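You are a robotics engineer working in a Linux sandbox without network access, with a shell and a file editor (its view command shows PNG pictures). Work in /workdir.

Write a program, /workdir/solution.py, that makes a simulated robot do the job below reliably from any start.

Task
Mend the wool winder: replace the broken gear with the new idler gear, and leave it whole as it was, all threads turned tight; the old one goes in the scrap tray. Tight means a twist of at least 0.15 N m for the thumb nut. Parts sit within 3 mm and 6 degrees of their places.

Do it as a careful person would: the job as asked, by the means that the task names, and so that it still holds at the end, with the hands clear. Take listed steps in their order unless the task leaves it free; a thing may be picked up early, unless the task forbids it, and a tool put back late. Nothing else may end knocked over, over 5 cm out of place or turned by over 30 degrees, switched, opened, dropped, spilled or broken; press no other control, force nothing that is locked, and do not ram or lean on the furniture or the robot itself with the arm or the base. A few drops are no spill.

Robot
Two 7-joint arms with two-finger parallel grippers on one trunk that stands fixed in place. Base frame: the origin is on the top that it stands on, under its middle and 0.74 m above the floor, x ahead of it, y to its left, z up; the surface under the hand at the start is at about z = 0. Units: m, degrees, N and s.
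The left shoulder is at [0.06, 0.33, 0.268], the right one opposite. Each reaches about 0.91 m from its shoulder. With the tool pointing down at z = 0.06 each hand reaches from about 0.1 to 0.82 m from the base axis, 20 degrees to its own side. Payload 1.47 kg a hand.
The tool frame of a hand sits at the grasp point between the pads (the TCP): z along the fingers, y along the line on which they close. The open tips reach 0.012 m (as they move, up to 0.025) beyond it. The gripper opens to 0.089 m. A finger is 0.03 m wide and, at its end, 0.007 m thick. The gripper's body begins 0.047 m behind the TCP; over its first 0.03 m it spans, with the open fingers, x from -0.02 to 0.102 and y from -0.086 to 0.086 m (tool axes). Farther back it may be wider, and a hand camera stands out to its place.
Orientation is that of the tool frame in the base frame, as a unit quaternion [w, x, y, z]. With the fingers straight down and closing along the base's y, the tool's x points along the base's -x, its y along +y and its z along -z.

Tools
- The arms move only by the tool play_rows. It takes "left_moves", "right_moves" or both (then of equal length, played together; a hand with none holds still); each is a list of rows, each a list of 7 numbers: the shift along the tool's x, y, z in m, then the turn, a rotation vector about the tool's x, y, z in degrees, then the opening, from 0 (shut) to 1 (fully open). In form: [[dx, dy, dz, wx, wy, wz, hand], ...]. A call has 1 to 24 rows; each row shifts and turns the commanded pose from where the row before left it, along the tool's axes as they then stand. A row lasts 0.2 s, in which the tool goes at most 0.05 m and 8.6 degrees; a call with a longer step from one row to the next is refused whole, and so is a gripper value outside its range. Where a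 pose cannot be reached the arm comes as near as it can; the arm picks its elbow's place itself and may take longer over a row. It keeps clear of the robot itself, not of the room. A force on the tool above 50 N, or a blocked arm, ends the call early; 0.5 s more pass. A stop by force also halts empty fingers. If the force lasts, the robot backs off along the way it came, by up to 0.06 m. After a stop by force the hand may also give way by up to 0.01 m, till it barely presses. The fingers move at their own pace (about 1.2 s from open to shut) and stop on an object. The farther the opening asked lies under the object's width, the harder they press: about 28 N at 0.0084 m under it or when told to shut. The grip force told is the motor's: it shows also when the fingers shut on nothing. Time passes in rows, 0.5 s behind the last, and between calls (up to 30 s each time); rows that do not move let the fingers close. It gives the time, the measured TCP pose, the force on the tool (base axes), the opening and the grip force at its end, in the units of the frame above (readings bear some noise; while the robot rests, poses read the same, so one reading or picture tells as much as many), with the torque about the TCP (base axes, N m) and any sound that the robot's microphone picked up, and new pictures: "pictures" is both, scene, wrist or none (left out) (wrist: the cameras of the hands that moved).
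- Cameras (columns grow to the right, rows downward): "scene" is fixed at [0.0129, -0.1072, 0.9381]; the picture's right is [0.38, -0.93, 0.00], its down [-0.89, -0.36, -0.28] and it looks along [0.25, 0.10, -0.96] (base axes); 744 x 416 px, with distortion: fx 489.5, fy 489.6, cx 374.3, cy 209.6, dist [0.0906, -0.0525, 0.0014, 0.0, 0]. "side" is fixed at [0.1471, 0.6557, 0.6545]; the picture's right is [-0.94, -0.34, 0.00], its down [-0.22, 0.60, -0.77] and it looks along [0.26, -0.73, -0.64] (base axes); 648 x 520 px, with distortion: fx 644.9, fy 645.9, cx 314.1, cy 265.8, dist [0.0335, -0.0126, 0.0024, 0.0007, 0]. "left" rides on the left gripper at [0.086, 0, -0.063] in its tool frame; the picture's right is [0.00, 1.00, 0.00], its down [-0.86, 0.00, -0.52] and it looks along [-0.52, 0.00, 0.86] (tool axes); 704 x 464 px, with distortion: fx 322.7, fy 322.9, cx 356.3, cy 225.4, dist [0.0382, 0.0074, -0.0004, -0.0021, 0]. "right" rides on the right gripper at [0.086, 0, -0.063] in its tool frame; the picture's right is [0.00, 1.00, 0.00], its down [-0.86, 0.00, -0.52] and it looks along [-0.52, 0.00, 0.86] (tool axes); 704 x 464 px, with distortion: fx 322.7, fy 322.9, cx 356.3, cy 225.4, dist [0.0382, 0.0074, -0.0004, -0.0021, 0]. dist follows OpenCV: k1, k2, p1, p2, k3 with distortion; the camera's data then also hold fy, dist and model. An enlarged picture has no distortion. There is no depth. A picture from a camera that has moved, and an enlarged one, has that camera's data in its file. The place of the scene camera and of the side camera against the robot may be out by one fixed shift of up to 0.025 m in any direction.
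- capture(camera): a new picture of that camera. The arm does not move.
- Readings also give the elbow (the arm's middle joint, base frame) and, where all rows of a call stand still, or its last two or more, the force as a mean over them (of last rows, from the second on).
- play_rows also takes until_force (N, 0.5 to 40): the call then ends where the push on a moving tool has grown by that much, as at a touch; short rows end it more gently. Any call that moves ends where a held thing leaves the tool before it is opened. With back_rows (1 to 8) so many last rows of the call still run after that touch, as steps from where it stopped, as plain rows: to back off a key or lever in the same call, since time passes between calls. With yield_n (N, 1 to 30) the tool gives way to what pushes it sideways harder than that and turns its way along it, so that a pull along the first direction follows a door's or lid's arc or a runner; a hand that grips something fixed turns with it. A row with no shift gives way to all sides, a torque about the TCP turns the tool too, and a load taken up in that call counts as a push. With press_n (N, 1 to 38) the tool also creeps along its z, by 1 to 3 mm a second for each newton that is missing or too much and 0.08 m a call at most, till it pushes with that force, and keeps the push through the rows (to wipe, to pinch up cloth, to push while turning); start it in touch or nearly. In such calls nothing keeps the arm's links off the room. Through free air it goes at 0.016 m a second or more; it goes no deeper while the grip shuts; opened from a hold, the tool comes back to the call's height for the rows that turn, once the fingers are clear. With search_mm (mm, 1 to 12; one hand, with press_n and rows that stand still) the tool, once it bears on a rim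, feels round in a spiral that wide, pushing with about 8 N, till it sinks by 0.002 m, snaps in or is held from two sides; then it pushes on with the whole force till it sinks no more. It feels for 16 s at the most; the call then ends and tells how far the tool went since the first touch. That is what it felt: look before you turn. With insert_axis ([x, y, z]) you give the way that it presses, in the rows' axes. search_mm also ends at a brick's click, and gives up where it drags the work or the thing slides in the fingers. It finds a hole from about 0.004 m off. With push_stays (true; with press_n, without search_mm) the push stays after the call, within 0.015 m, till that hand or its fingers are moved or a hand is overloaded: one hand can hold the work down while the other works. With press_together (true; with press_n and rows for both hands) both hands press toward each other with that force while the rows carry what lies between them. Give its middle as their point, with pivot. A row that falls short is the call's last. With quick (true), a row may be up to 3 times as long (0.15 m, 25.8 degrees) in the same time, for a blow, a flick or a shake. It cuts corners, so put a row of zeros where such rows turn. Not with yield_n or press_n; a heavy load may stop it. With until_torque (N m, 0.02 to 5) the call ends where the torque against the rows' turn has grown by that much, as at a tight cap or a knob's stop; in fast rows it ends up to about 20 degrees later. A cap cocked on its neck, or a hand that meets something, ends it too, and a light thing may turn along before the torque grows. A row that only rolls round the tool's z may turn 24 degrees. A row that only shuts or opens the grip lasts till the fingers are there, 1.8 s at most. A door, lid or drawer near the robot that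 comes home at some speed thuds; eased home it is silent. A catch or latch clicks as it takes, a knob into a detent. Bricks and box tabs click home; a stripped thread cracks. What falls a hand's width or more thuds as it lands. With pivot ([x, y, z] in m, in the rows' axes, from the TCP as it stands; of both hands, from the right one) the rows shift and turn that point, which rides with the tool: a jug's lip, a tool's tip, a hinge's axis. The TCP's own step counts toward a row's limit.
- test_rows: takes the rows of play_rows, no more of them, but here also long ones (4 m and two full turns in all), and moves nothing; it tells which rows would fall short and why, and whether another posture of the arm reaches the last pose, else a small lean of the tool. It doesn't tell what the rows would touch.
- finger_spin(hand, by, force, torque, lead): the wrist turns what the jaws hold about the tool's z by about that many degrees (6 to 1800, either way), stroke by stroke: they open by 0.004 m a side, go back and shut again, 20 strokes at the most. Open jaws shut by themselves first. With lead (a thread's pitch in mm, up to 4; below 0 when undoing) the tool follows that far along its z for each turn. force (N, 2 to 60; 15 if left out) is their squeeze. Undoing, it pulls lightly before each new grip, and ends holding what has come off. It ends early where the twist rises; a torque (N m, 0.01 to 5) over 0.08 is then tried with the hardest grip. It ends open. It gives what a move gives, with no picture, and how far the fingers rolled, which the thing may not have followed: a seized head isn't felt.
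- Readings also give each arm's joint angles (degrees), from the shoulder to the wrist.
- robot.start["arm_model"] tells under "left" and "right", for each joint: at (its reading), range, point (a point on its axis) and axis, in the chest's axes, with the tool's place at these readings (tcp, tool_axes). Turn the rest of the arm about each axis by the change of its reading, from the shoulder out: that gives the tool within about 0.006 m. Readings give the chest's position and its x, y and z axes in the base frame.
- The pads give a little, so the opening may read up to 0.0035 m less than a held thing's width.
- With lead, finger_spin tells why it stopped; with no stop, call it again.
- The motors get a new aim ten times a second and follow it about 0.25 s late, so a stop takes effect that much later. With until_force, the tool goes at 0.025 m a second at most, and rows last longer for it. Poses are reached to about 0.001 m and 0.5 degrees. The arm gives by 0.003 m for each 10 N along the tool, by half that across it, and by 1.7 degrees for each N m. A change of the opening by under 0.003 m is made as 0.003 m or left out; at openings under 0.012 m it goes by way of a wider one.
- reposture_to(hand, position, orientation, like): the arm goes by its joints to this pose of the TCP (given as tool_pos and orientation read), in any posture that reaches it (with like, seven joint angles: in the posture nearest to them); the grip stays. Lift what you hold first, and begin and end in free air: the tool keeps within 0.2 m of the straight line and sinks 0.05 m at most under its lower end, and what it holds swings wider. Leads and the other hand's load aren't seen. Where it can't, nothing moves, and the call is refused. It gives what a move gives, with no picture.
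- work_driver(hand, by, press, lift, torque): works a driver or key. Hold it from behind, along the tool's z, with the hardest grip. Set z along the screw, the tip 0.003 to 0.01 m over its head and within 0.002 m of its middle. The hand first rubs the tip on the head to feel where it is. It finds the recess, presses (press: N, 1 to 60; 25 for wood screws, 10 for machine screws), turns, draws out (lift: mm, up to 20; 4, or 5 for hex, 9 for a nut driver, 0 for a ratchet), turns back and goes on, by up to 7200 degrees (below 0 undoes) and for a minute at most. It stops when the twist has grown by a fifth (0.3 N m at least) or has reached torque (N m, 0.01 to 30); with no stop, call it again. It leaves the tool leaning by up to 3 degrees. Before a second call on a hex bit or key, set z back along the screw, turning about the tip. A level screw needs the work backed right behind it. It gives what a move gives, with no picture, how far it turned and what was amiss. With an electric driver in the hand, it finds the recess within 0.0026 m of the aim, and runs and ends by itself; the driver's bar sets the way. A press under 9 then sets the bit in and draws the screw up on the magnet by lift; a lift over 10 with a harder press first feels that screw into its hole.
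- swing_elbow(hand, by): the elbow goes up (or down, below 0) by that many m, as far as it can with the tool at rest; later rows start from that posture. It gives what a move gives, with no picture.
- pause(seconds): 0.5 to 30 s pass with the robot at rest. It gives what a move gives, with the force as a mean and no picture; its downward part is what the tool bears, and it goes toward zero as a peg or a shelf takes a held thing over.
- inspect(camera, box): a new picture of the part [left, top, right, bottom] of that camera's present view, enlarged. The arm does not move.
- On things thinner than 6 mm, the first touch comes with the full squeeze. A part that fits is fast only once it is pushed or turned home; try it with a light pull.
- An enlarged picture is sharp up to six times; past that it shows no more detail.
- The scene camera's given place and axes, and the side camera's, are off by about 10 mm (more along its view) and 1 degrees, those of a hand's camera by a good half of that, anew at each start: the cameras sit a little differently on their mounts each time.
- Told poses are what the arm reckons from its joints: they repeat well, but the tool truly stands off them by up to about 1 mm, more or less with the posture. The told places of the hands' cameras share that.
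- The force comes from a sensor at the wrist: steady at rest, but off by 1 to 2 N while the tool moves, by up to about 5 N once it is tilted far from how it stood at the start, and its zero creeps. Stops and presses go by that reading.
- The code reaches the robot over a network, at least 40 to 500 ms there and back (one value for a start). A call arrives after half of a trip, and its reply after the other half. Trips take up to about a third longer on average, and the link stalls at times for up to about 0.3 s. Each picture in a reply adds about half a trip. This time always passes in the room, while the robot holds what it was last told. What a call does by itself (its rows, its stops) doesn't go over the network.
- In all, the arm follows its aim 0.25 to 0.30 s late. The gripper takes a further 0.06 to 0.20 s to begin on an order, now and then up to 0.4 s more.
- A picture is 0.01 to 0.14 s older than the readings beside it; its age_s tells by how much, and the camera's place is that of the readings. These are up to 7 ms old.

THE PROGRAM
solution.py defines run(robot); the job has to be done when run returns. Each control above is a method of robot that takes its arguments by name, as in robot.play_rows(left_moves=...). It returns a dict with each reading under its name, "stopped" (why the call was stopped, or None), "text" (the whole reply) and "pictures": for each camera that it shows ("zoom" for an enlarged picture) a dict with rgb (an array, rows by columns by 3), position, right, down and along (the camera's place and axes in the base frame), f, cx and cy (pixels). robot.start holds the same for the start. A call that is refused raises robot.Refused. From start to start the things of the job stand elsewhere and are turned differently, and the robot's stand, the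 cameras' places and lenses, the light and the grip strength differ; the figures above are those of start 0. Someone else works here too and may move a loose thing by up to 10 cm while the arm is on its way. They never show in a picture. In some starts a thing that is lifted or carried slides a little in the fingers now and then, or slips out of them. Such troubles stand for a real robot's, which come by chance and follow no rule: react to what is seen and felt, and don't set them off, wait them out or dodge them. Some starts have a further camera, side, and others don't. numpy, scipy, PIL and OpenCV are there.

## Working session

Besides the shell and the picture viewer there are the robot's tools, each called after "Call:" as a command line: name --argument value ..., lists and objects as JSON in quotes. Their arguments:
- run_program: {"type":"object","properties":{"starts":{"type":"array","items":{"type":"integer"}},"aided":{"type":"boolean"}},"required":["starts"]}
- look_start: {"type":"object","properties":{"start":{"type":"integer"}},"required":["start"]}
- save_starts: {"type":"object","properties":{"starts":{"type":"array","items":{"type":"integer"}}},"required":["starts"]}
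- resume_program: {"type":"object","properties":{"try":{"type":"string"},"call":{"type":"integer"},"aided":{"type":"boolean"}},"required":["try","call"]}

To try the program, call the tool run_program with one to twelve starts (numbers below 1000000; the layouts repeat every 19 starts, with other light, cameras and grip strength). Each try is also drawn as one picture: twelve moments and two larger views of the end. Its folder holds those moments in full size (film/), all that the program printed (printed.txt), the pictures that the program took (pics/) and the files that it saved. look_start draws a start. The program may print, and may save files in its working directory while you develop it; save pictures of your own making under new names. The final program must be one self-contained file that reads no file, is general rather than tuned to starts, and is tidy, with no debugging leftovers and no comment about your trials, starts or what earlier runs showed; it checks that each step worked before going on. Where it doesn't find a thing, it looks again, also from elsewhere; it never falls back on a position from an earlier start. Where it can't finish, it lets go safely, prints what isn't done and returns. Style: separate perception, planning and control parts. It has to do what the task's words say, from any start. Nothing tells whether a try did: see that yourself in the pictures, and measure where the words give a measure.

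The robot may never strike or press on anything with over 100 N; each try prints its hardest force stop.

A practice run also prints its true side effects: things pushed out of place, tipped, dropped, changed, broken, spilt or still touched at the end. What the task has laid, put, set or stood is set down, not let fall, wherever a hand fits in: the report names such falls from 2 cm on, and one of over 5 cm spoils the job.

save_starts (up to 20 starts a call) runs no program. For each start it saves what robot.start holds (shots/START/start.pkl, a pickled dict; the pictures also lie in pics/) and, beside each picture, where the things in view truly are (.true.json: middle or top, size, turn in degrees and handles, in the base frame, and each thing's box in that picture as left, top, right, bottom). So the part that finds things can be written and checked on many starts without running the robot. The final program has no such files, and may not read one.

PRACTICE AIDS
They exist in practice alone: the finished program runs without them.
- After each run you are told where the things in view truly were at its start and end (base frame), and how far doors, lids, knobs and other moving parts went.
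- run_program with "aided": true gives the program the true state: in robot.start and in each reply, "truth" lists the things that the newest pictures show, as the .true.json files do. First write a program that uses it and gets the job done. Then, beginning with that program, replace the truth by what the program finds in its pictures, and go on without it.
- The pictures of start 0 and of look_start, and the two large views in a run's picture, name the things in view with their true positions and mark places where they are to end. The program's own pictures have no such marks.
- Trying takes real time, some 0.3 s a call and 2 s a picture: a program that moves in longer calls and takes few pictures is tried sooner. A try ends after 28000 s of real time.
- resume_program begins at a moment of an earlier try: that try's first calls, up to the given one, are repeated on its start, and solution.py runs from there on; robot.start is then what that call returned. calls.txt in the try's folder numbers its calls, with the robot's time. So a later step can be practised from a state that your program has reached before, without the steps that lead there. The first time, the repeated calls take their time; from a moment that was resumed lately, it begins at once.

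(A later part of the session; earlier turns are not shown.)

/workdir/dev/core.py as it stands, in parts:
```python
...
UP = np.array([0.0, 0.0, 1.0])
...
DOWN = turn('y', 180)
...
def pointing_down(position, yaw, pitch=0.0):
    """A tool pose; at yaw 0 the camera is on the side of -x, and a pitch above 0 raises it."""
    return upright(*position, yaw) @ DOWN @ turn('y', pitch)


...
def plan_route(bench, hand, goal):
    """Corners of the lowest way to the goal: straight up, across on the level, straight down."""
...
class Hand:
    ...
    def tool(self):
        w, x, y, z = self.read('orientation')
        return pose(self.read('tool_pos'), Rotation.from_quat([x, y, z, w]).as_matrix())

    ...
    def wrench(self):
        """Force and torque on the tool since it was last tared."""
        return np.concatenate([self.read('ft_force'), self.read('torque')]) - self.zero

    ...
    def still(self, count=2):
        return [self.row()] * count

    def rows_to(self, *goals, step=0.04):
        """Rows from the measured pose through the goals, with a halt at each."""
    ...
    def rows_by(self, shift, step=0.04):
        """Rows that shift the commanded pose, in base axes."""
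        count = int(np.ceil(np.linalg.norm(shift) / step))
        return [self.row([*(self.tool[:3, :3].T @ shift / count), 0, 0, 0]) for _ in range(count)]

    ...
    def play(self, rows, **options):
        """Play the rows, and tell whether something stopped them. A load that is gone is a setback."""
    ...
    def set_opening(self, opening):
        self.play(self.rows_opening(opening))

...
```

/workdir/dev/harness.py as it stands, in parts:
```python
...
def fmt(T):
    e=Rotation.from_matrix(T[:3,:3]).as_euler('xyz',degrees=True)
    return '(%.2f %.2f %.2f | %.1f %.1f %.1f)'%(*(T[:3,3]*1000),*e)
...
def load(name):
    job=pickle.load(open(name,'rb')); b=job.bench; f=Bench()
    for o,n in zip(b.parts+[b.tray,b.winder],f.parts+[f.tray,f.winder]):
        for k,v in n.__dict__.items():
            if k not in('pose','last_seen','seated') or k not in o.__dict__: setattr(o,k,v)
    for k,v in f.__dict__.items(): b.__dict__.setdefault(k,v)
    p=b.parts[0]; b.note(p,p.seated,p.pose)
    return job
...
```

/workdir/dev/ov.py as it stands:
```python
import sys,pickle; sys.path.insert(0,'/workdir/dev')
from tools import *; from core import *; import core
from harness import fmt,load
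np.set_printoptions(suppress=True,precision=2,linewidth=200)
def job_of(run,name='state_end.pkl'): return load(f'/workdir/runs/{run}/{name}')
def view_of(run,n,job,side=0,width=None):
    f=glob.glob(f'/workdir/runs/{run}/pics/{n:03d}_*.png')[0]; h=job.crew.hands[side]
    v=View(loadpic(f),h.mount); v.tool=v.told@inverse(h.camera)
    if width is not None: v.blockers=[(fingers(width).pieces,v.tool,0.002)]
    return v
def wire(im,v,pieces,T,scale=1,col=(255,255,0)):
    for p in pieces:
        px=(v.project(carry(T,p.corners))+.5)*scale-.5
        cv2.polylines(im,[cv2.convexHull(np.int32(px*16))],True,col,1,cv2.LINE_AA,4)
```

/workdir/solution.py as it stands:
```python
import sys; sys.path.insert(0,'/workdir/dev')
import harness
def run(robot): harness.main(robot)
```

```bash
cd /workdir/runs; cut -c1-220 021_start2/log.txt | sed -n '/=== step 6/,$p'
```

```text
=== step 6 fit the new gear call 95 real 462 cpu 7
#96 fit/take/pick_up/first_in_reach/reaches test_rows every row is in reach
#97 302s fit/take/pick_up/travel/go r (367.80 -15.40 113.90 | 0.2 0.1 -28.8) F [0.  0.  0.2] Tz -0.010 w 65.6/0 j3 24 j7 -104
#98 304s fit/take/pick_up/travel/go r (441.30 38.70 84.70 | 0.2 0.1 9.6) F [-0.2 -0.1 -0.1] Tz 0.000 w 65.6/0 j3 25 j7 -136
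#99 fit/take/pick_up/confirm/measure/look inspect right [249, 148, 458, 286]
    rec new gear NO (438.89 41.20 0.00 | -0.0 0.0 14.9) d [-0.88  1.68  0.    0.   -0.   -5.32] score 0.26 n 157 tint 0.84 mid [438.89  41.2    6.  ] TRUE [441.  41.   6.] yaw -99.0 tilt 0
#100 fit/take/pick_up/confirm/look capture right 
    cand new gear [(0.64, 443, 43, 0, 0, 0), (0.34, 538, -75, 0, 15, 0), (0.3, 540, 20, 0, 0, 0)] 0.1s
#101 fit/take/pick_up/confirm/spot/measure/look inspect right [256, 155, 461, 291]
    rec new gear OK (440.13 42.81 0.00 | 0.0 0.0 0.1) d [-2.67  0.27  0.    0.    0.    0.08] score 0.87 n 160 tint 0.89 mid [440.13  42.81   6.  ] TRUE [441.  41.   6.] yaw -99.0 tilt 0
#102 fit/take/pick_up/first_in_reach/reaches test_rows every row is in reach
#103 309s fit/take/pick_up/travel/go r (440.20 42.60 86.00 | -0.1 -0.3 10.2) F [-0.3 -0.1 -0.1] Tz -0.010 w 65.6/0 j3 25 j7 -136
#104 fit/take/pick_up/confirm/measure/look inspect right [249, 149, 456, 285]
    rec new gear OK (440.09 42.91 0.00 | 0.0 0.0 0.0) d [-0.04  0.1   0.    0.    0.   -0.03] score 0.87 n 160 tint 0.90 mid [440.09  42.91   6.  ] TRUE [441.  41.   6.] yaw -99.0 tilt 0
#105 314s fit/take/pick_up/come_down/go r (440.00 43.60 25.40 | -0.2 0.4 10.2) F [-0.5 -0.1  0.1] Tz -0.010 w 65.6/0 j3 22 j7 -133
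#106 317s fit/take/pick_up/close_on/set_opening r (439.80 43.40 25.20 | -0.2 0.4 10.2) F [ 0.1 -0.1  0.2] Tz 0.010 w 48.8/24 j3 22 j7 -133
#107 318s fit/take/pick_up/go r (439.30 43.20 40.70 | -0.2 0.4 10.2) F [ 0.3  0.  -0.4] Tz 0.000 w 48.8/24 j3 23 j7 -134
#108 323s fit/travel/go r (363.80 -52.70 100.60 | -0.1 0.4 -100.4) F [ 0.4  0.2 -0.6] Tz 0.010 w 48.8/24 j3 18 j7 -37
#109 fit/sight_load/look inspect right [230, 224, 475, 386]
    rec new gear OK (364.23 -53.30 75.51 | 0.1 -0.2 -110.6) d [ 0.43 -0.41  0.12 -0.24  0.07  0.  ] score 0.84 n 156 tint 0.93 mid [364.23 -53.28  81.51] TRUE [364. -54.  81.] yaw 150.0 tilt 0
#110 fit/sight_winder/look inspect right [171, 79, 541, 322]
    fit winder (365.29 -52.90 0.02 | 0.1 0.0 89.3) score 0.80 n 385 mount 
#111 326s fit/go r (365.40 -52.10 98.20 | -0.1 0.4 -100.4) F [ 0.4  0.  -0.1] Tz 0.010 w 48.8/24 j3 18 j7 -37
#112 329s fit/feel_down r (365.40 -52.20 58.80 | -0.5 0.6 -100.9) F [-0.1 -0.1 -0.3] Tz 0.000 w 48.8/24 j3 17 j7 -35
#113 332s fit/feel_down r (365.20 -52.20 54.80 | -0.5 0.6 -100.9) F [ 0.  -0.1 -0.1] Tz 0.000 w 48.8/23 j3 17 j7 -35 TOUCH
PRINT Setback: the new gear is stuck 12 mm above its seat.
#114 335s back_off r (365.20 -51.50 104.80 | -0.5 0.6 -100.9) F [ 0.1  0.  -0.2] Tz 0.000 w 48.8/24 j3 18 j7 -38
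#115 336s fit/travel/go r (363.30 -52.40 100.70 | 0.1 0.8 -100.3) F [ 0.2  0.2 -0.2] Tz 0.000 w 48.8/23 j3 18 j7 -38
#116 fit/sight_load/look inspect right [231, 225, 477, 387]
    rec new gear OK (363.66 -52.76 75.82 | 0.3 0.3 -110.4) d [-0.19  0.08  0.21 -0.03 -0.07  0.02] score 0.85 n 158 tint 0.93 mid [363.63 -52.77  81.82] TRUE [363. -53.  81.] yaw 150.0 tilt 1
#117 fit/sight_winder/look inspect right [172, 80, 541, 323]
    fit winder (365.17 -52.90 0.09 | 0.1 0.0 89.3) score 0.80 n 381 mount 
#118 340s fit/go r (365.20 -52.00 98.30 | -0.1 0.4 -100.3) F [-0.3  0.  -0.3] Tz 0.000 w 48.8/24 j3 18 j7 -37
#119 343s fit/feel_down r (365.10 -52.30 58.50 | -0.0 0.3 -100.3) F [0.2 0.1 0.1] Tz 0.000 w 48.8/24 j3 17 j7 -35
#120 347s fit/feel_down r (365.10 -52.20 43.20 | -0.1 0.2 -100.4) F [0.  0.2 0.7] Tz 0.000 w 48.8/24 j3 17 j7 -34 TOUCH
#121 349s fit/let_go r (364.40 -52.40 103.10 | -0.1 0.4 -100.3) F [0.2 0.  0.3] Tz 0.000 w 58.0/0 j3 18 j7 -38
=== step 7 fit the bridge plate call 121 real 547 cpu 7
#122 fit/take/pick_up/first_in_reach/reaches test_rows every row is in reach
#123 352s fit/take/pick_up/travel/go r (187.10 79.10 88.40 | 0.1 0.1 -90.9) F [ 0.2 -0.2  0.4] Tz 0.000 w 48.0/0 j3 33 j7 -12
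#124 fit/take/pick_up/confirm/measure/look inspect right [47, 0, 647, 395]
    rec bridge plate OK (186.44 66.22 0.00 | -0.0 -0.0 89.1) d [ 0.44  0.22  0.    0.   -0.   -0.33] score 0.80 n 323 tint 0.98 mid [186.64  78.22   4.4 ] TRUE [187.  78.   5.] yaw -90.0 tilt 0
#125 358s fit/take/pick_up/come_down/go r (186.30 78.40 26.40 | -0.2 -0.2 -91.0) F [0.2 0.2 0.5] Tz 0.000 w 48.0/0 j3 29 j7 -5
#126 360s fit/take/pick_up/close_on/set_opening r (186.30 78.40 26.50 | -0.2 -0.2 -91.0) F [ 0.1 -0.3  1.7] Tz 0.000 w 32.0/27 j3 29 j7 -5
#127 361s fit/take/pick_up/go r (186.20 77.80 41.20 | -0.2 -0.2 -91.0) F [ 0.1 -0.2 -1.4] Tz 0.000 w 32.0/27 j3 30 j7 -7
#128 364s fit/travel/go r (365.20 -40.10 102.10 | -0.2 -0.1 -90.8) F [-0.2 -0.2 -1. ] Tz 0.000 w 32.0/27 j3 20 j7 -45
#129 fit/sight_load/look inspect right [0, 0, 704, 464]
    rec bridge plate OK (365.34 -52.06 76.58 | 0.0 0.2 88.9) d [ 0.31  0.14  1.02 -0.4   0.04 -0.28] score 0.80 n 281 tint 0.97 mid [365.57 -40.04  80.93] TRUE [365. -41.  80.] yaw -91.0 tilt 0
#130 fit/sight_winder/look inspect right [32, 0, 669, 419]
    fit winder (365.04 -52.58 0.32 | -0.0 0.0 89.4) score 0.83 n 73 mount 
#131 368s fit/go r (364.30 -40.10 98.70 | -0.1 0.2 -89.8) F [ 0.3 -0.1 -1.4] Tz 0.000 w 32.0/26 j3 20 j7 -46
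#132 370s fit/feel_down r (364.10 -40.50 73.90 | -0.1 0.2 -89.8) F [0.1 0.1 0.4] Tz -0.010 w 32.0/27 j3 20 j7 -44
#133 374s fit/feel_down r (363.90 -40.40 58.50 | -0.1 0.2 -89.9) F [-0.6 -0.1  1.9] Tz -0.030 w 32.0/27 j3 20 j7 -43 TOUCH
#134 376s fit/let_go r (364.10 -40.80 118.80 | 0.0 0.3 -89.9) F [-0.3  0.   1.4] Tz -0.010 w 41.6/0 j3 21 j7 -47
=== step 8 fit the thumb nut call 134 real 594 cpu 8
#135 fit/take/pick_up/first_in_reach/reaches test_rows every row is in reach
#136 380s fit/take/pick_up/travel/go r (258.10 -65.20 89.40 | -0.1 -0.5 -135.7) F [-0.2 -0.1  1.4] Tz 0.000 w 38.4/0 j3 29 j7 0
#137 fit/take/pick_up/confirm/measure/look inspect right [286, 175, 421, 264]
    rec thumb nut OK (256.90 -67.27 0.00 | 0.0 0.0 44.2) d [-1.1  -1.27  0.   -0.    0.   -0.19] score 0.84 n 176 tint 0.99 mid [256.9  -67.27   6.95] TRUE [257. -67.   7.] yaw -55.0 tilt 0
#138 385s fit/take/pick_up/come_down/go r (256.90 -67.20 28.10 | -0.2 0.1 -135.7) F [-0.2  0.1  1.5] Tz 0.000 w 38.4/0 j3 31 j7 8
#139 387s fit/take/pick_up/close_on/set_opening r (256.90 -67.10 28.30 | -0.2 0.1 -135.7) F [-0.1 -0.1  0.3] Tz 0.000 w 23.6/25 j3 31 j7 8
#140 388s fit/take/pick_up/go r (256.40 -67.50 43.40 | -0.2 0.1 -135.7) F [ 0.  -0.3 -0.8] Tz -0.010 w 23.6/25 j3 31 j7 4
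#141 391s fit/travel/go r (364.30 -52.40 104.10 | -0.2 -0.0 -105.8) F [-0.1  0.1 -0.7] Tz 0.000 w 23.6/25 j3 22 j7 -32
#142 fit/sight_load/look inspect right [265, 249, 440, 364]
    rec thumb nut OK (364.67 -51.68 76.86 | -0.1 0.4 74.2) d [ 0.39  0.89  1.06 -0.33  0.08  0.  ] score 0.83 n 122 tint 0.95 mid [364.67 -51.63  83.81] TRUE [364. -52.  83.] yaw -25.0 tilt 0
#143 fit/sight_winder/look inspect right [160, 90, 548, 346]
    fit winder (365.06 -52.77 0.08 | -0.1 0.0 89.6) score 0.71 n 533 mount 
#144 394s fit/go r (364.70 -53.50 100.40 | -0.1 0.4 -105.3) F [ 0.1 -0.1 -0.7] Tz 0.000 w 23.6/25 j3 21 j7 -33
#145 396s fit/feel_down r (364.60 -53.70 89.30 | -0.1 0.4 -105.4) F [0.1 0.  0.1] Tz 0.000 w 23.6/26 j3 21 j7 -32
#146 400s fit/feel_down r (364.60 -53.90 74.80 | -0.1 0.4 -105.3) F [-0.2 -0.2  1. ] Tz 0.000 w 23.6/25 j3 21 j7 -31 TOUCH
#147 402s fit/screw_on r (364.20 -53.60 74.60 | -0.1 0.5 -150.2) F [-1.7 -1.2  3.9] Tz 0.020 w 23.6/25 j3 19 j7 14
#148 411s fit/screw_on r (364.70 -53.00 73.80 | -0.2 0.3 -150.6) F [-1.1 -0.2  3.3] Tz 0.020 w 23.6/25 j3 19 j7 14
#149 418s fit/screw_on r (364.20 -53.20 73.50 | -0.2 0.3 -150.3) F [-1.6 -0.6  3.1] Tz 0.020 w 24.0/27 j3 19 j7 14
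#150 427s fit/screw_on r (364.40 -53.40 73.20 | -0.2 0.3 -150.7) F [-1.4 -1.2  3.8] Tz 0.010 w 24.0/25 j3 19 j7 15
#151 436s fit/screw_on r (364.90 -53.10 73.10 | -0.2 0.6 -150.3) F [-1.  -0.6  3.3] Tz 0.020 w 23.6/24 j3 18 j7 14
#152 444s fit/screw_on r (364.20 -53.50 72.40 | -0.3 0.6 -150.3) F [-1.3 -0.1  3.2] Tz 0.010 w 23.2/24 j3 19 j7 14
#153 452s fit/screw_on r (365.00 -53.10 72.10 | -0.2 0.5 -150.7) F [-0.8 -0.5  3. ] Tz 0.020 w 23.6/26 j3 18 j7 15
#154 461s fit/screw_on r (364.70 -53.20 71.60 | -0.2 0.5 -150.3) F [-0.5 -0.6  2.9] Tz 0.020 w 24.0/26 j3 18 j7 14
#155 469s fit/screw_on r (364.60 -53.20 70.90 | -0.4 0.4 -150.3) F [-1.6 -0.6  3.3] Tz 0.020 w 24.0/26 j3 18 j7 14
#156 477s fit/screw_on r (364.80 -53.10 70.90 | -0.3 0.6 -150.6) F [-1.  -0.5  3.5] Tz 0.020 w 24.0/25 j3 18 j7 14
#157 480s fit/screw_on r (364.60 -53.10 70.70 | 0.6 0.2 -59.7) F [0.1 0.  0.3] Tz 0.000 w 34.0/0 j3 24 j7 -75
#158 487s fit/screw_on r (364.50 -53.20 70.50 | -0.2 0.5 -149.7) F [-1.1 -0.9  3.1] Tz 0.010 w 24.0/25 j3 18 j7 14
#159 489s fit/screw_on r (364.60 -52.90 71.30 | 0.4 0.5 -60.4) F [-0.2 -0.1  0. ] Tz 0.000 w 34.0/0 j3 24 j7 -75
#160 495s fit/screw_on r (364.80 -53.00 70.90 | -0.2 0.5 -150.3) F [-0.8 -0.6  3. ] Tz 0.020 w 24.0/25 j3 18 j7 15
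#161 498s fit/screw_on r (364.70 -53.20 70.90 | 0.3 0.3 -60.4) F [0.3 0.2 0. ] Tz 0.000 w 34.0/0 j3 24 j7 -75
#162 504s fit/screw_on r (364.60 -53.20 70.50 | -0.2 0.4 -150.1) F [-1.2 -0.8  2.9] Tz 0.030 w 24.0/25 j3 18 j7 14
#163 507s fit/screw_on r (364.50 -53.40 71.40 | 0.3 0.3 -60.3) F [-0.3 -0.2  0. ] Tz 0.000 w 34.0/0 j3 24 j7 -75
#164 514s fit/screw_on r (364.60 -53.40 71.10 | -0.4 0.4 -150.5) F [-1.  -1.   2.9] Tz 0.000 w 23.6/25 j3 18 j7 14
#165 516s fit/screw_on r (364.80 -53.70 70.90 | 0.3 0.4 -60.3) F [-0.1  0.2 -0.1] Tz 0.000 w 34.0/0 j3 24 j7 -76
#166 522s fit/screw_on r (364.40 -53.50 70.70 | -0.3 0.3 -150.1) F [-0.7 -0.6  3. ] Tz 0.020 w 23.6/25 j3 18 j7 14
#167 525s fit/screw_on r (364.50 -53.30 71.00 | 0.2 0.4 -60.2) F [ 0.2 -0.1  0. ] Tz 0.000 w 34.0/0 j3 24 j7 -75
#168 531s fit/screw_on r (364.80 -53.20 70.70 | -0.2 0.3 -150.1) F [-1.1 -0.9  2.9] Tz 0.040 w 23.6/25 j3 18 j7 14
#169 534s fit/screw_on r (364.10 -53.00 70.90 | 0.4 0.4 -60.3) F [-0.1  0.   0. ] Tz 0.000 w 33.5/0 j3 24 j7 -75
#170 537s fit/screw_on r (364.60 -53.60 71.00 | 0.4 0.3 -73.3) F [-0.2  0.3  0.1] Tz -0.070 w 23.2/24 j3 23 j7 -62 stopped in row 5 (right hand): the torque grew by the amount asked; the commanded pose is now the measure
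#171 538s fit/screw_on r (364.60 -53.60 71.00 | 0.4 0.3 -73.3) F [ 0.   0.1 -0.1] Tz -0.030 w 23.2/24 j3 23 j7 -62
#172 540s fit/screw_on r (364.60 -53.60 71.00 | 0.4 0.3 -74.9) F [-0.2  0.1 -0.1] Tz 0.100 w 23.2/24 j3 23 j7 -60
#173 541s fit/screw_on r (364.60 -53.60 71.00 | 0.4 0.3 -75.0) F [-0.1  0.  -0.1] Tz 0.070 w 23.2/25 j3 23 j7 -60
#174 543s fit/screw_on r (364.60 -53.60 71.00 | 0.3 0.4 -76.9) F [-0.5 -0.3  0.2] Tz 0.110 w 23.2/24 j3 23 j7 -59
#175 544s fit/screw_on r (364.60 -53.60 71.00 | 0.3 0.4 -77.0) F [-0.7 -0.5  0.9] Tz 0.050 w 23.2/24 j3 23 j7 -58
#176 546s fit/screw_on r (364.60 -53.50 71.00 | 0.4 0.3 -78.9) F [-0.2 -0.2  0.2] Tz 0.110 w 23.2/25 j3 23 j7 -56
#177 547s fit/screw_on r (364.60 -53.50 71.00 | 0.2 0.3 -79.0) F [-0.1  0.   0.2] Tz 0.060 w 23.2/25 j3 23 j7 -56
#178 548s fit/screw_on r (364.60 -53.40 71.00 | 0.2 0.3 -80.8) F [-0.1 -0.2  0.8] Tz 0.130 w 23.2/24 j3 22 j7 -55
#179 550s fit/screw_on r (364.60 -53.50 71.00 | 0.0 0.3 -80.9) F [-0.1  0.2  0.4] Tz 0.050 w 23.2/24 j3 22 j7 -55
#180 551s fit/screw_on r (364.60 -53.40 71.00 | 0.1 0.2 -83.0) F [0.3 0.4 0.1] Tz 0.130 w 23.2/24 j3 22 j7 -52
#181 553s fit/screw_on r (364.60 -53.40 71.00 | 0.2 0.3 -83.2) F [0.  0.1 0.2] Tz 0.060 w 23.2/24 j3 22 j7 -52
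#182 554s fit/screw_on r (364.60 -53.40 71.00 | 0.1 0.2 -85.1) F [-0.2  0.1  0.2] Tz 0.150 w 23.2/24 j3 22 j7 -51
#183 556s fit/screw_on r (364.60 -53.40 71.00 | 0.1 0.2 -85.1) F [-0.1  0.3  0.1] Tz 0.060 w 23.2/25 j3 22 j7 -50
#184 557s fit/screw_on r (364.60 -53.30 70.90 | 0.2 0.3 -86.9) F [-0.1  0.1  0.2] Tz 0.160 w 23.2/24 j3 22 j7 -49
#185 559s fit/screw_on r (364.60 -53.30 71.00 | 0.1 0.2 -87.1) F [-0.1  0.3  0.2] Tz 0.070 w 23.2/24 j3 22 j7 -48
#186 560s fit/screw_on r (364.60 -53.20 70.90 | 0.1 0.2 -88.9) F [ 0.  -0.1  0.1] Tz 0.180 w 23.2/24 j3 22 j7 -47
#187 562s fit/let_go r (363.90 -54.00 130.60 | 0.2 0.3 -88.9) F [-0.1  0.1 -0.1] Tz 0.000 w 32.4/0 j3 22 j7 -50
=== step 9 fit the crank call 187 real 943 cpu 8
#188 fit/take/pick_up/first_in_reach/reaches test_rows every row is in reach
#189 566s fit/take/pick_up/travel/go r (258.00 6.40 87.50 | 0.1 -0.1 -90.9) F [-0.1 -0.1  0.3] Tz 0.000 w 37.6/0 j3 32 j7 -30
#190 fit/take/pick_up/confirm/measure/look inspect right [225, 114, 477, 280]
    rec crank OK (258.84 6.09 0.00 | 0.0 0.0 90.0) d [ 0.84  0.09  0.   -0.    0.    0.59] score 0.84 n 270 tint 0.70 mid [258.85  19.64  19.25] TRUE [258.  19.  19.] yaw -89.0 tilt 0
#191 571s fit/take/pick_up/come_down/go r (259.80 6.20 26.60 | 0.2 -0.0 -89.8) F [0.  0.  0.4] Tz 0.010 w 37.6/0 j3 29 j7 -22
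#192 572s fit/take/pick_up/close_on/set_opening r (259.80 6.20 26.80 | 0.1 0.1 -89.8) F [ 0.1 -0.2  0.2] Tz -0.010 w 22.0/27 j3 29 j7 -22
#193 574s fit/take/pick_up/go r (259.30 6.40 41.60 | 0.1 0.1 -89.8) F [-0.1 -0.1 -0.6] Tz -0.020 w 22.0/27 j3 31 j7 -25
#194 577s fit/travel/go r (365.50 -4.60 114.60 | 0.2 0.0 -90.6) F [ 0.   0.  -0.3] Tz -0.010 w 22.0/27 j3 26 j7 -40
#195 fit/sight_load/look inspect right [193, 175, 509, 383]
    rec crank OK (365.95 -4.01 88.87 | -0.0 0.5 90.7) d [ 0.41  0.74  1.07 -0.4   0.07  1.56] score 0.85 n 186 tint 0.52 mid [365.77   9.7  108.01] TRUE [365.   9. 107.] yaw -89.0 tilt 0
#196 fit/sight_winder/look inspect right [141, 84, 557, 359]
    fit winder (364.85 -52.14 0.24 | -0.0 -0.0 89.5) score 0.68 n 193 mount 
#197 580s fit/go r (364.20 -5.00 111.60 | -0.1 0.7 -91.9) F [ 0.   0.  -0.4] Tz -0.010 w 22.0/26 j3 26 j7 -39
#198 582s fit/feel_down r (364.50 -5.00 101.00 | -0.1 0.7 -91.8) F [-0.2 -0.2  0.6] Tz 0.000 w 22.0/27 j3 26 j7 -39
#199 586s fit/feel_down r (364.60 -4.80 85.70 | -0.1 0.7 -91.9) F [-0.1 -0.1  0.6] Tz 0.000 w 22.0/26 j3 26 j7 -38 TOUCH
#200 587s fit/click_on r (364.70 -4.70 85.60 | -0.1 0.7 -91.9) F [-1.3 -1.4  4.4] Tz 0.000 w 22.0/27 j3 26 j7 -37
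#201 589s fit/click_on r (364.60 -4.40 85.60 | -0.0 0.6 -91.9) F [-1.1 -2.4  6.7] Tz 0.010 w 22.0/27 j3 26 j7 -37
#202 590s fit/click_on r (364.70 -4.50 85.50 | -0.0 0.6 -91.8) F [-2.7 -2.7 10.4] Tz 0.000 w 22.0/26 j3 26 j7 -37
#203 592s fit/click_on r (364.60 -4.40 85.50 | 0.1 0.7 -91.9) F [-2.3 -3.5 12.3] Tz 0.000 w 22.0/26 j3 26 j7 -37
#204 594s fit/click_on r (364.70 -4.50 85.30 | 0.1 0.8 -91.8) F [-4.  -3.4 15.9] Tz 0.000 w 22.0/27 j3 26 j7 -37
#205 595s fit/click_on r (364.60 -4.70 84.70 | 0.1 0.8 -91.9) F [-2.9 -3.8 15.9] Tz 0.000 w 22.0/27 j3 26 j7 -37 heard: snap
#206 597s fit/click_on/relax r (364.30 -5.00 84.70 | 0.3 1.1 -91.9) F [1.3 0.6 6. ] Tz 0.000 w 22.0/27 j3 26 j7 -37
#207 599s fit/click_on/relax r (364.00 -5.20 84.70 | 0.4 1.2 -91.9) F [2.9 2.  1.4] Tz 0.000 w 22.0/27 j3 26 j7 -37
#208 601s fit/let_go r (362.50 -6.50 142.50 | 0.2 0.7 -91.9) F [-0.1  0.1 -0.1] Tz 0.000 w 31.2/0 j3 27 j7 -41
=== step 10 fit the cone call 208 real 1016 cpu 8
#209 fit/take/pick_up/first_in_reach/reaches test_rows every row is in reach
#210 604s fit/take/pick_up/travel/go r (174.10 -75.40 129.70 | 0.0 -0.2 -90.8) F [0.1 0.1 0.3] Tz 0.000 w 51.2/0 j3 31 j7 -40
#211 606s fit/take/pick_up/travel/raise_elbow r (174.30 -75.20 129.80 | 0.0 -0.2 -90.8) F [-0.1  0.   0.2] Tz 0.000 w 51.2/0 j3 23 j7 -36 right hand out of reach, approached as far as the arm can: row 1
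#212 fit/take/pick_up/confirm/measure/look inspect right [203, 126, 501, 322]
    rec cone OK (173.99 -78.69 0.00 | -0.0 0.0 89.1) d [-0.01 -0.69  0.   -0.   -0.   -0.27] score 0.78 n 339 tint 0.89 mid [173.92 -83.04  48.71] TRUE [174. -84.  48.] yaw -90.0 tilt 0
#213 611s fit/take/pick_up/come_down/go r (173.50 -75.90 69.40 | 0.0 -0.2 -90.8) F [0.  0.1 0.1] Tz 0.000 w 51.2/0 j3 26 j7 -35
#214 613s fit/take/pick_up/close_on/set_opening r (173.60 -76.00 69.60 | -0.5 0.2 -90.8) F [-0.1 -0.3  0.6] Tz 0.000 w 35.2/25 j3 26 j7 -36
#215 614s fit/take/pick_up/go r (173.50 -76.30 84.40 | -0.4 0.2 -90.8) F [ 0.1 -0.3 -0.5] Tz -0.010 w 35.2/25 j3 25 j7 -36
#216 618s fit/travel/go r (363.70 -84.70 155.80 | -0.3 -0.0 -90.2) F [-0.1 -0.2 -0.4] Tz 0.000 w 35.2/25 j3 9 j7 -53
#217 fit/sight_load/look inspect right [108, 145, 592, 464]
    rec cone OK (363.92 -87.12 87.15 | -0.1 0.5 90.1) d [ 0.04  0.46  0.94 -0.33  0.04  0.29] score 0.83 n 247 tint 0.89 mid [363.82 -91.06 135.9 ] TRUE [364. -92. 135.] yaw -89.0 tilt 0
#218 fit/sight_winder/look inspect right [109, 72, 597, 394]
    fit winder (365.34 -52.29 0.02 | 0.0 -0.0 89.5) score 0.71 n 372 mount 
#219 621s fit/go r (364.40 -85.70 152.50 | -0.6 0.6 -90.7) F [ 0.  -0.2 -0.5] Tz 0.000 w 35.2/24 j3 9 j7 -53
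#220 622s fit/feel_down r (364.50 -86.20 142.00 | -0.6 0.6 -90.7) F [ 0.1 -0.2  0.2] Tz 0.000 w 35.2/25 j3 9 j7 -53
#221 626s fit/feel_down r (365.10 -85.60 127.00 | -0.6 0.6 -90.7) F [0.2 0.  1.1] Tz 0.000 w 35.2/25 j3 9 j7 -53 TOUCH
#222 628s fit/click_on r (365.30 -85.50 126.90 | -0.6 0.6 -90.7) F [-0.1 -0.1  3.3] Tz 0.000 w 35.2/25 j3 9 j7 -53
#223 630s fit/click_on r (365.30 -85.60 126.80 | -0.6 0.7 -90.7) F [-0.8  0.1  6.8] Tz -0.010 w 35.2/25 j3 9 j7 -53
#224 631s fit/click_on r (365.20 -85.30 126.80 | -0.4 0.6 -90.7) F [-0.1 -0.8  8.6] Tz 0.000 w 35.2/25 j3 9 j7 -53
#225 633s fit/click_on r (365.60 -85.00 126.40 | -0.6 0.6 -90.7) F [-2.5 -1.4 13.1] Tz -0.010 w 35.2/26 j3 9 j7 -53
#226 635s fit/click_on r (365.50 -84.90 126.40 | -0.5 0.6 -90.7) F [-2.5 -1.8 16.5] Tz -0.010 w 35.2/24 j3 9 j7 -53
#227 636s fit/click_on r (365.50 -84.50 126.30 | -0.5 0.6 -90.7) F [-3.  -2.1 18.5] Tz -0.010 w 35.2/25 j3 9 j7 -53
#228 638s fit/click_on r (365.40 -84.60 125.60 | -0.5 0.8 -90.7) F [-3.5 -1.8 20.5] Tz -0.010 w 35.2/26 j3 9 j7 -53 heard: snap
#229 640s fit/click_on/relax r (364.80 -85.40 125.50 | -0.2 0.9 -90.7) F [1.  0.4 7.4] Tz 0.000 w 35.2/25 j3 9 j7 -53
#230 641s fit/click_on/relax r (364.30 -85.80 125.50 | -0.2 0.9 -90.7) F [1.5 0.6 3.8] Tz 0.000 w 35.2/25 j3 9 j7 -53
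#231 643s fit/click_on/relax r (363.90 -86.40 125.50 | -0.0 0.8 -90.6) F [2.8 0.5 0.1] Tz 0.010 w 35.2/24 j3 9 j7 -53
#232 645s fit/let_go r (363.70 -86.20 185.30 | -0.2 0.4 -90.8) F [0.  0.1 0.5] Tz 0.000 w 44.0/0 j3 9 j7 -53
=== step 11 take the hands away call 232 real 1092 cpu 9
#233 651s withdraw/travel/go r (269.50 -519.80 400.20 | 0.0 -0.2 180.0) F [0.1 0.1 0.3] Tz 0.000 w 44.0/0 j3 -21 j7 -25
#234 652s withdraw/travel/raise_elbow r (269.80 -519.80 400.10 | 0.0 -0.2 180.0) F [0.  0.2 0.6] Tz 0.010 w 44.0/0 j3 -18 j7 -28 right hand out of reach, approached as far as the arm can: row 1
#235 654s withdraw/travel/go l (270.00 520.30 400.10 | 0.1 -0.0 -179.9) F [0.8 1.2 0.2] Tz 0.000 w 88.8/0 j3 -1 j7 -41
```

```bash
cd /workdir/runs; ls; ls 021_start2 021_start2/film; grep -l finger_spin */calls.txt; grep -h finger_spin */calls.txt | cut -c1-250 | head -30
```

```text
002_start0
003_start0
004_start0
005_start0
006_start0
007_start0
008_start0
009_start0
010_start0
011_start0
012_start0
013_start0
014_start0
015_start0
016_start0
017_start10
017_start11
017_start14
017_start2
017_start4
017_start8
018_start0
019_start0
020_start0
021_start1
021_start2
021_start4
021_start8
021_start2:
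calls.txt
chart00.png
chart01.png
chart02.png
chart03.png
chart04.png
chart05.png
chart06.png
chart07.png
chart08.png
chart09.png
chart10.png
chart11.png
film
film.png
log.txt
pics
printed.txt
solution.py
state00.pkl
state01.pkl
state02.pkl
state03.pkl
state04.pkl
state05.pkl
state06.pkl
state07.pkl
state08.pkl
state09.pkl
state10.pkl
state11.pkl
state_end.pkl

021_start2/film:
00_0s.png
01_28s.png
02_63s.png
03_87s.png
04_112s.png
05_147s.png
06_209s.png
07_270s.png
08_335s.png
09_419s.png
10_550s.png
11_654s.png
006_start0/calls.txt
62 151.9 s finger_spin
```

View /workdir/runs/021_start1/film.png

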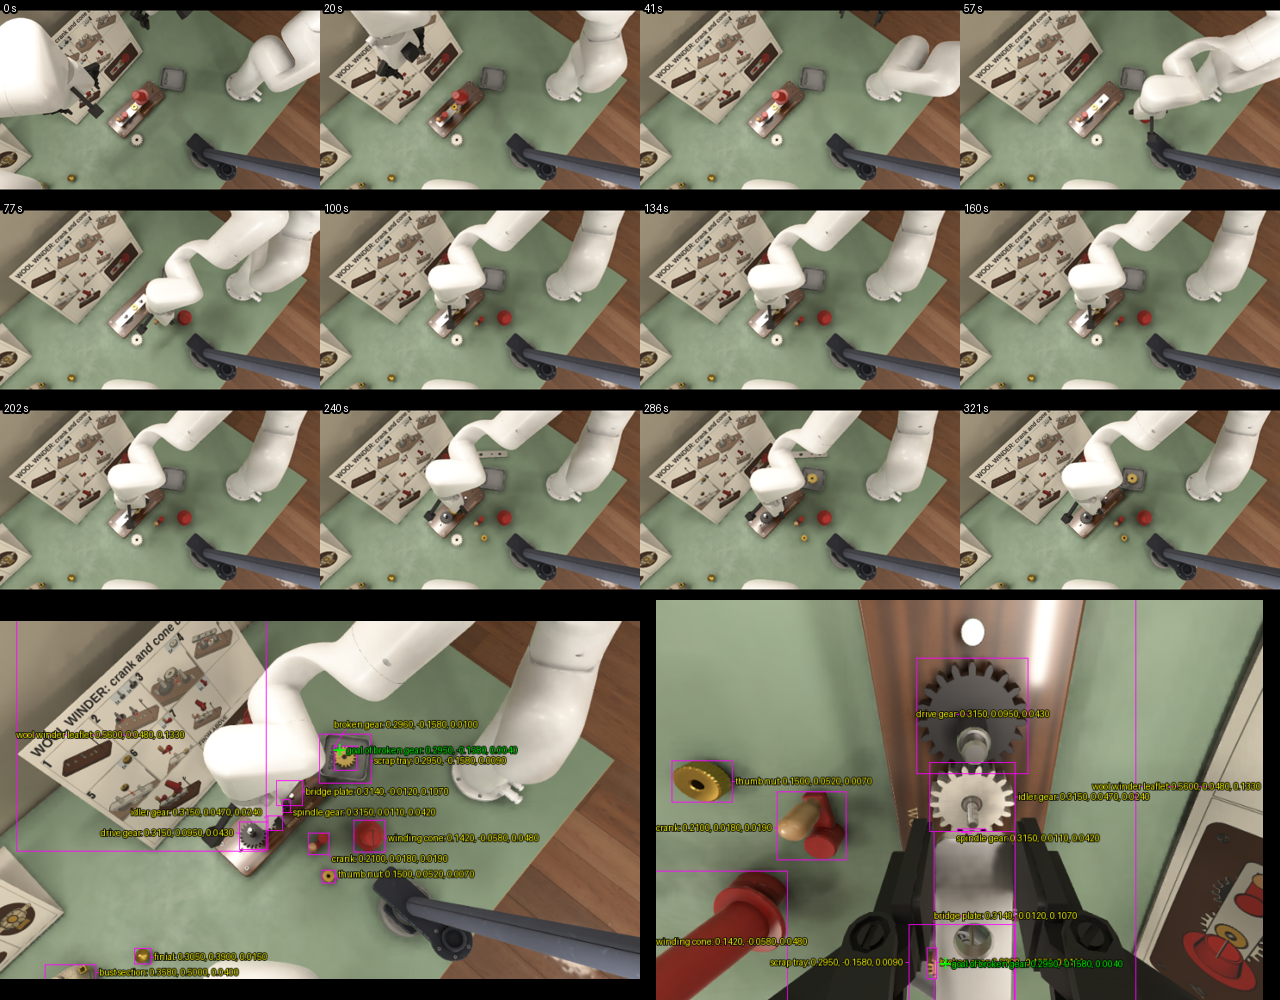

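```bash
cd /workdir; cat runs/021_start1/calls.txt | sed -n 117,122p; ls runs/021_start1/pics | tail -12; cat > dev/t14.py <<'E'
from ov import *
job=job_of('021_start1'); b=job.bench; h=job.crew.hands[0]
print(fmt(h.hold), fmt(b.winder.pose), h.load.name)
class L: pass
def settool(h,T,w):
    q=Rotation.from_matrix(T[:3,:3]).as_quat(); r=h.link.reply
    r['right_tool_pos']=T[:3,3].tolist(); r['right_orientation']=[q[3],*q[:3]]; r['right_grip_width']=w
T0=pointing_down((0.3872,-0.2368,0.0418),-135.4); settool(h,T0,0.032)
goal=pointing_down((0.315,0.060,0.104),-90.3)
route=plan_route(b,h,goal)
for T in route: print(fmt(T@DOWN))
rows=h.rows_to(*route)
for r in rows: print(np.round(r,3))
E
cd dev; python3 t14.py
```

```text
117 296.4 s play_rows
118 297.9 s play_rows
119 299.1 s play_rows
120 303.3 s play_rows
121 303.4 s inspect
122 306.4 s play_rows
147_zoom.json
147_zoom.png
153_zoom.json
153_zoom.png
156_zoom.json
156_zoom.png
159_zoom.json
159_zoom.png
162_zoom.json
162_zoom.png
166_zoom.json
166_zoom.png
(-12.13 -0.06 27.61 | -179.9 0.0 0.1) (314.97 47.56 0.00 | -0.0 -0.0 89.9) bridge plate
(387.20 -236.80 162.59 | 0.0 -0.0 -135.4)
(315.00 60.00 162.59 | 0.0 -0.0 -90.3)
(315.00 60.00 104.00 | 0.0 -0.0 -90.3)
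[-0.    0.   -0.03  0.    0.    0.    0.25]
[ 0.    0.   -0.03  0.    0.    0.    0.25]
[ 0.    0.   -0.03  0.    0.    0.    0.25]
[ 0.    0.   -0.03  0.    0.    0.    0.25]
[0.   0.   0.   0.   0.   0.   0.25]
[ 0.02 -0.03 -0.   -0.    0.   -5.64  0.25]
[ 0.02 -0.03  0.   -0.    0.   -5.64  0.25]
[ 0.03 -0.03  0.   -0.    0.   -5.64  0.25]
[ 0.03 -0.03  0.   -0.   -0.   -5.64  0.25]
[ 0.03 -0.02  0.   -0.    0.   -5.64  0.25]
[ 0.03 -0.02  0.   -0.    0.   -5.64  0.25]
[ 0.04 -0.02  0.   -0.    0.   -5.64  0.25]
[ 0.04 -0.01  0.   -0.    0.   -5.64  0.25]
[0.   0.   0.   0.   0.   0.   0.25]
[0.   0.   0.03 0.   0.   0.   0.25]
[0.   0.   0.03 0.   0.   0.   0.25]
[0.   0.   0.   0.   0.   0.   0.25]
```

```bash
cd /workdir; cat runs/006_start0/printed.txt | tail -30 | cut -c1-400; cat runs/006_start0/solution.py | tail -30
```

```text
72.0  ->[365.  -3. 130.] r [365.3  -2.9 129.3] [ -0.2   0.  -90. ] F [0.3, -0.1, -0.4] T [0.0, 0.05, 0.01] w 0.04 0.0
73.7  ->[365.  -3.  68.] r [366.3  -2.6  67.4] [  0.   -0.2 -90.2] F [0.5, -0.1, 0.3] T [0.01, 0.06, 0.0] w 0.04 0.0
75.5 grip 0.0200 r [364.7  -2.6  67.3] [ -0.2  -0.2 -89.9] F [-2.3, -1.1, 1.2] T [0.0, 0.05, -0.02] w 0.0239 17.9
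151.9 finger_spin r [365.6  -3.   72.9] [ 0.5 -0.2 27.9] F [0.2, 0.2, 0.1] T [-0.01, 0.03, 0.01] w 0.0888 0.1 fingers rolled: -480.0 strokes: 5
strokes: 5 [11.7, 12.4, 34.9, 133.0, -11.1, 36.9, -153.0]
   TRUE thumb nut [0.365, -0.003, 0.049] 29.0 0 [0.042, 0.056]
import sys; sys.path.insert(0,'/workdir/dev')
from lib0 import *
def run(robot):
    b=B(robot); h='right'
    X,Y=0.365,-0.003
    b.move(h,[X,Y,0.13],down(-90))
    b.zoom(h,[X,Y+0.01,0.04],0.07)
    b.move(h,[X,Y,0.068])
    b.grip(h,0.02)
    robot.capture(camera=h)
    r=b.call(h,'finger_spin',hand=h,by=-1800,force=20,torque=0.6,lead=-1.0); print(r['text'].split('\n')[-1], r['right_joint angles'])
    b.truth('thumb nut'); robot.capture(camera=h)
```

```bash
cd /workdir; cat > solution.py <<'E'
import sys; sys.path.insert(0,'/workdir/dev')
import harness
from core import *
from harness import fmt
def run(robot):
    job=harness.load('/workdir/runs/021_start1/state_end.pkl'); job.crew.link.robot=robot; job.crew.link.reply=robot.start
    h=job.crew.hands[0]; h.opening=0.022
    def tr(n):
        r=robot.capture(camera='right'); t=[t for t in r['truth'] if t['name']=='bridge plate']
        print(n,fmt(h.tool@DOWN),h.wrench.round(2),h.width,[(k['centre'],k['yaw'],k['tilt']) for k in t])
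    tr('start')
    a=pointing_down((0.3872,-0.2368,0.1626),-135.4); b=pointing_down((0.315,0.060,0.1626),-90.3); c=pointing_down((0.315,0.060,0.104),-90.3)
    rows=h.rows_to(a,b,c)
    h.play(rows[:5]); tr('up')
    h.play(rows[5:9]); tr('half')
    h.play(rows[9:14]); tr('over')
    h.play(rows[14:]); tr('down')
E
```

```text
(no output)
```

Call:
resume_program --try "021_start1" --call 119 --aided true

```text
start 1: the program ran to its end; ended at 307 s after 9 calls; force stops 0; side effects: ww bridge is still touched; picture: runs/022_start1/film.png
truly, at the start (base frame, m): drive gear middle [0.315, 0.095, 0.043], turned -90.0 degrees; spindle gear middle [0.315, 0.011, 0.042], turned -90.0 degrees; idler gear middle [0.226, 0.13, 0.006], turned 143.0 degrees; bridge plate middle [0.315, 0.059, 0.036], turned -90.0 degrees; thumb nut middle [0.315, 0.047, 0.048], turned -90.0 degrees; crank middle [0.315, 0.109, 0.077], turned -90.0 degrees; winding cone middle [0.315, 0.007, 0.104], turned -90.0 degrees; broken gear middle [0.315, 0.047, 0.024], turned -90.0 degrees; dish top [0.295, -0.158, 0.004], turned -56.0 degrees; wool winder leaflet middle [0.56, 0.048, 0.133], turned -85.0 degrees; scrap tray middle [0.295, -0.158, 0.009], turned -56.0 degrees; finial middle [0.305, 0.39, 0.015], turned -180.0 degrees
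truly, at the end (base frame, m): drive gear middle [0.315, 0.095, 0.043], turned -90.0 degrees; spindle gear middle [0.315, 0.011, 0.042], turned -90.0 degrees; idler gear middle [0.315, 0.047, 0.024], turned -130.0 degrees; bridge plate middle [0.315, -0.012, 0.107], turned -91.0 degrees; thumb nut middle [0.15, 0.052, 0.007], turned 40.0 degrees; crank middle [0.21, 0.018, 0.019], turned -90.0 degrees; winding cone middle [0.142, -0.058, 0.048], turned -45.0 degrees; broken gear middle [0.296, -0.158, 0.01], turned 169.0 degrees; dish top [0.295, -0.158, 0.004], turned -56.0 degrees; wool winder leaflet middle [0.56, 0.048, 0.133], turned -85.0 degrees; scrap tray middle [0.295, -0.158, 0.009], turned -56.0 degrees; finial middle [0.305, 0.39, 0.015], turned -180.0 degrees; bust section middle [0.358, 0.5, 0.04], turned -100.0 degrees; padded arm middle [0.223, 0.534, 0.007], turned -86.0 degrees; padded arm middle [0.222, 0.454, 0.007], turned -93.0 degrees; dress form foot middle [0.285, 0.65, 0.013], turned -90.0 degrees
start (387.00 -236.70 41.80 | 0.0 0.1 -135.4) [ 0.2  -0.3  -1.2   0.09 -0.03 -0.01] 0.032 [([0.333, -0.29, 0.019], -136.0, 0)]
up (387.60 -236.80 163.20 | 0.0 0.1 -135.4) [ 0.1  -0.1  -1.2   0.06 -0.04  0.  ] 0.032 [([0.334, -0.29, 0.14], -136.0, 0)]
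half (350.60 -88.40 162.20 | 0.0 0.0 -112.8) [ 0.4  -0.3  -1.    0.11  0.02  0.  ] 0.032 [([0.321, -0.158, 0.136], -113.0, 2)]
over (314.90 60.30 162.10 | -0.1 -0.1 -90.3) [ 0.6  -0.4  -1.2   0.17  0.07  0.01] 0.032 [([0.315, -0.015, 0.136], -90.0, 2)]
down (314.90 59.60 104.30 | 0.0 -0.6 -90.3) [-0.7   0.5   1.2  -0.16 -0.01 -0.09] 0.032 [([0.315, -0.012, 0.107], -91.0, 22)]
```

```bash
cd /workdir; cat > solution.py <<'E'
import sys; sys.path.insert(0,'/workdir/dev')
import harness
from core import *
from harness import fmt
def run(robot):
    job=harness.load('/workdir/runs/021_start1/state_end.pkl'); job.crew.link.robot=robot; job.crew.link.reply=robot.start
    h=job.crew.hands[0]; h.opening=0.048; h.load=None
    def tr(n):
        r=robot.capture(camera='right'); t=[t for t in r['truth'] if t['name']=='bridge plate']
        print(n,fmt(h.tool@DOWN),h.wrench.round(2),h.width,[(k['centre'],k['yaw'],k['tilt']) for k in t])
    tr('start')
    h.set_opening(0.022); tr('shut')
    h.play(h.rows_by(UP*0.015,0.008)+h.still(1)); tr('up')
E
```

```text
(no output)
```

Call:
resume_program --try "021_start1" --call 117 --aided true

```text
start 1: the program ran to its end; ended at 300 s after 5 calls; force stops 0; side effects: ww bridge is still touched; picture: runs/023_start1/film.png
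truly, at the start (base frame, m): drive gear middle [0.315, 0.095, 0.043], turned -90.0 degrees; spindle gear middle [0.315, 0.011, 0.042], turned -90.0 degrees; idler gear middle [0.226, 0.13, 0.006], turned 143.0 degrees; bridge plate middle [0.315, 0.059, 0.036], turned -90.0 degrees; thumb nut middle [0.315, 0.047, 0.048], turned -90.0 degrees; crank middle [0.315, 0.109, 0.077], turned -90.0 degrees; winding cone middle [0.315, 0.007, 0.104], turned -90.0 degrees; broken gear middle [0.315, 0.047, 0.024], turned -90.0 degrees; dish top [0.295, -0.158, 0.004], turned -56.0 degrees; wool winder leaflet middle [0.56, 0.048, 0.133], turned -85.0 degrees; scrap tray middle [0.295, -0.158, 0.009], turned -56.0 degrees; finial middle [0.305, 0.39, 0.015], turned -180.0 degrees
truly, at the end (base frame, m): drive gear middle [0.315, 0.095, 0.043], turned -90.0 degrees; spindle gear middle [0.315, 0.011, 0.042], turned -90.0 degrees; idler gear middle [0.315, 0.047, 0.024], turned -130.0 degrees; bridge plate middle [0.333, -0.29, 0.019], turned -136.0 degrees; thumb nut middle [0.15, 0.052, 0.007], turned 40.0 degrees; crank middle [0.21, 0.018, 0.019], turned -90.0 degrees; winding cone middle [0.142, -0.058, 0.048], turned -45.0 degrees; broken gear middle [0.296, -0.158, 0.01], turned 169.0 degrees; dish top [0.295, -0.158, 0.004], turned -56.0 degrees; scrap tray middle [0.295, -0.158, 0.009], turned -56.0 degrees; wool winder leaflet middle [0.56, 0.048, 0.133], turned -85.0 degrees; bust section middle [0.358, 0.5, 0.04], turned -100.0 degrees; padded arm middle [0.223, 0.534, 0.007], turned -86.0 degrees; padded arm middle [0.222, 0.454, 0.007], turned -93.0 degrees; finial middle [0.305, 0.39, 0.015], turned -180.0 degrees; dress form foot middle [0.285, 0.65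, 0.013], turned -90.0 degrees
start (386.60 -237.30 27.50 | 0.0 -0.0 -135.4) [ 0.  0.  0. -0.  0.  0.] 0.048 [([0.333, -0.29, 0.005], -136.0, 0)]
shut (386.60 -237.20 27.70 | 0.0 -0.0 -135.4) [-0.2   0.2   0.2  -0.01 -0.01 -0.02] 0.032 [([0.333, -0.29, 0.005], -136.0, 0)]
up (387.10 -237.00 42.30 | 0.0 0.1 -135.4) [ 0.1  -0.3  -1.2   0.09 -0.04  0.  ] 0.032 [([0.333, -0.29, 0.019], -136.0, 0)]
```

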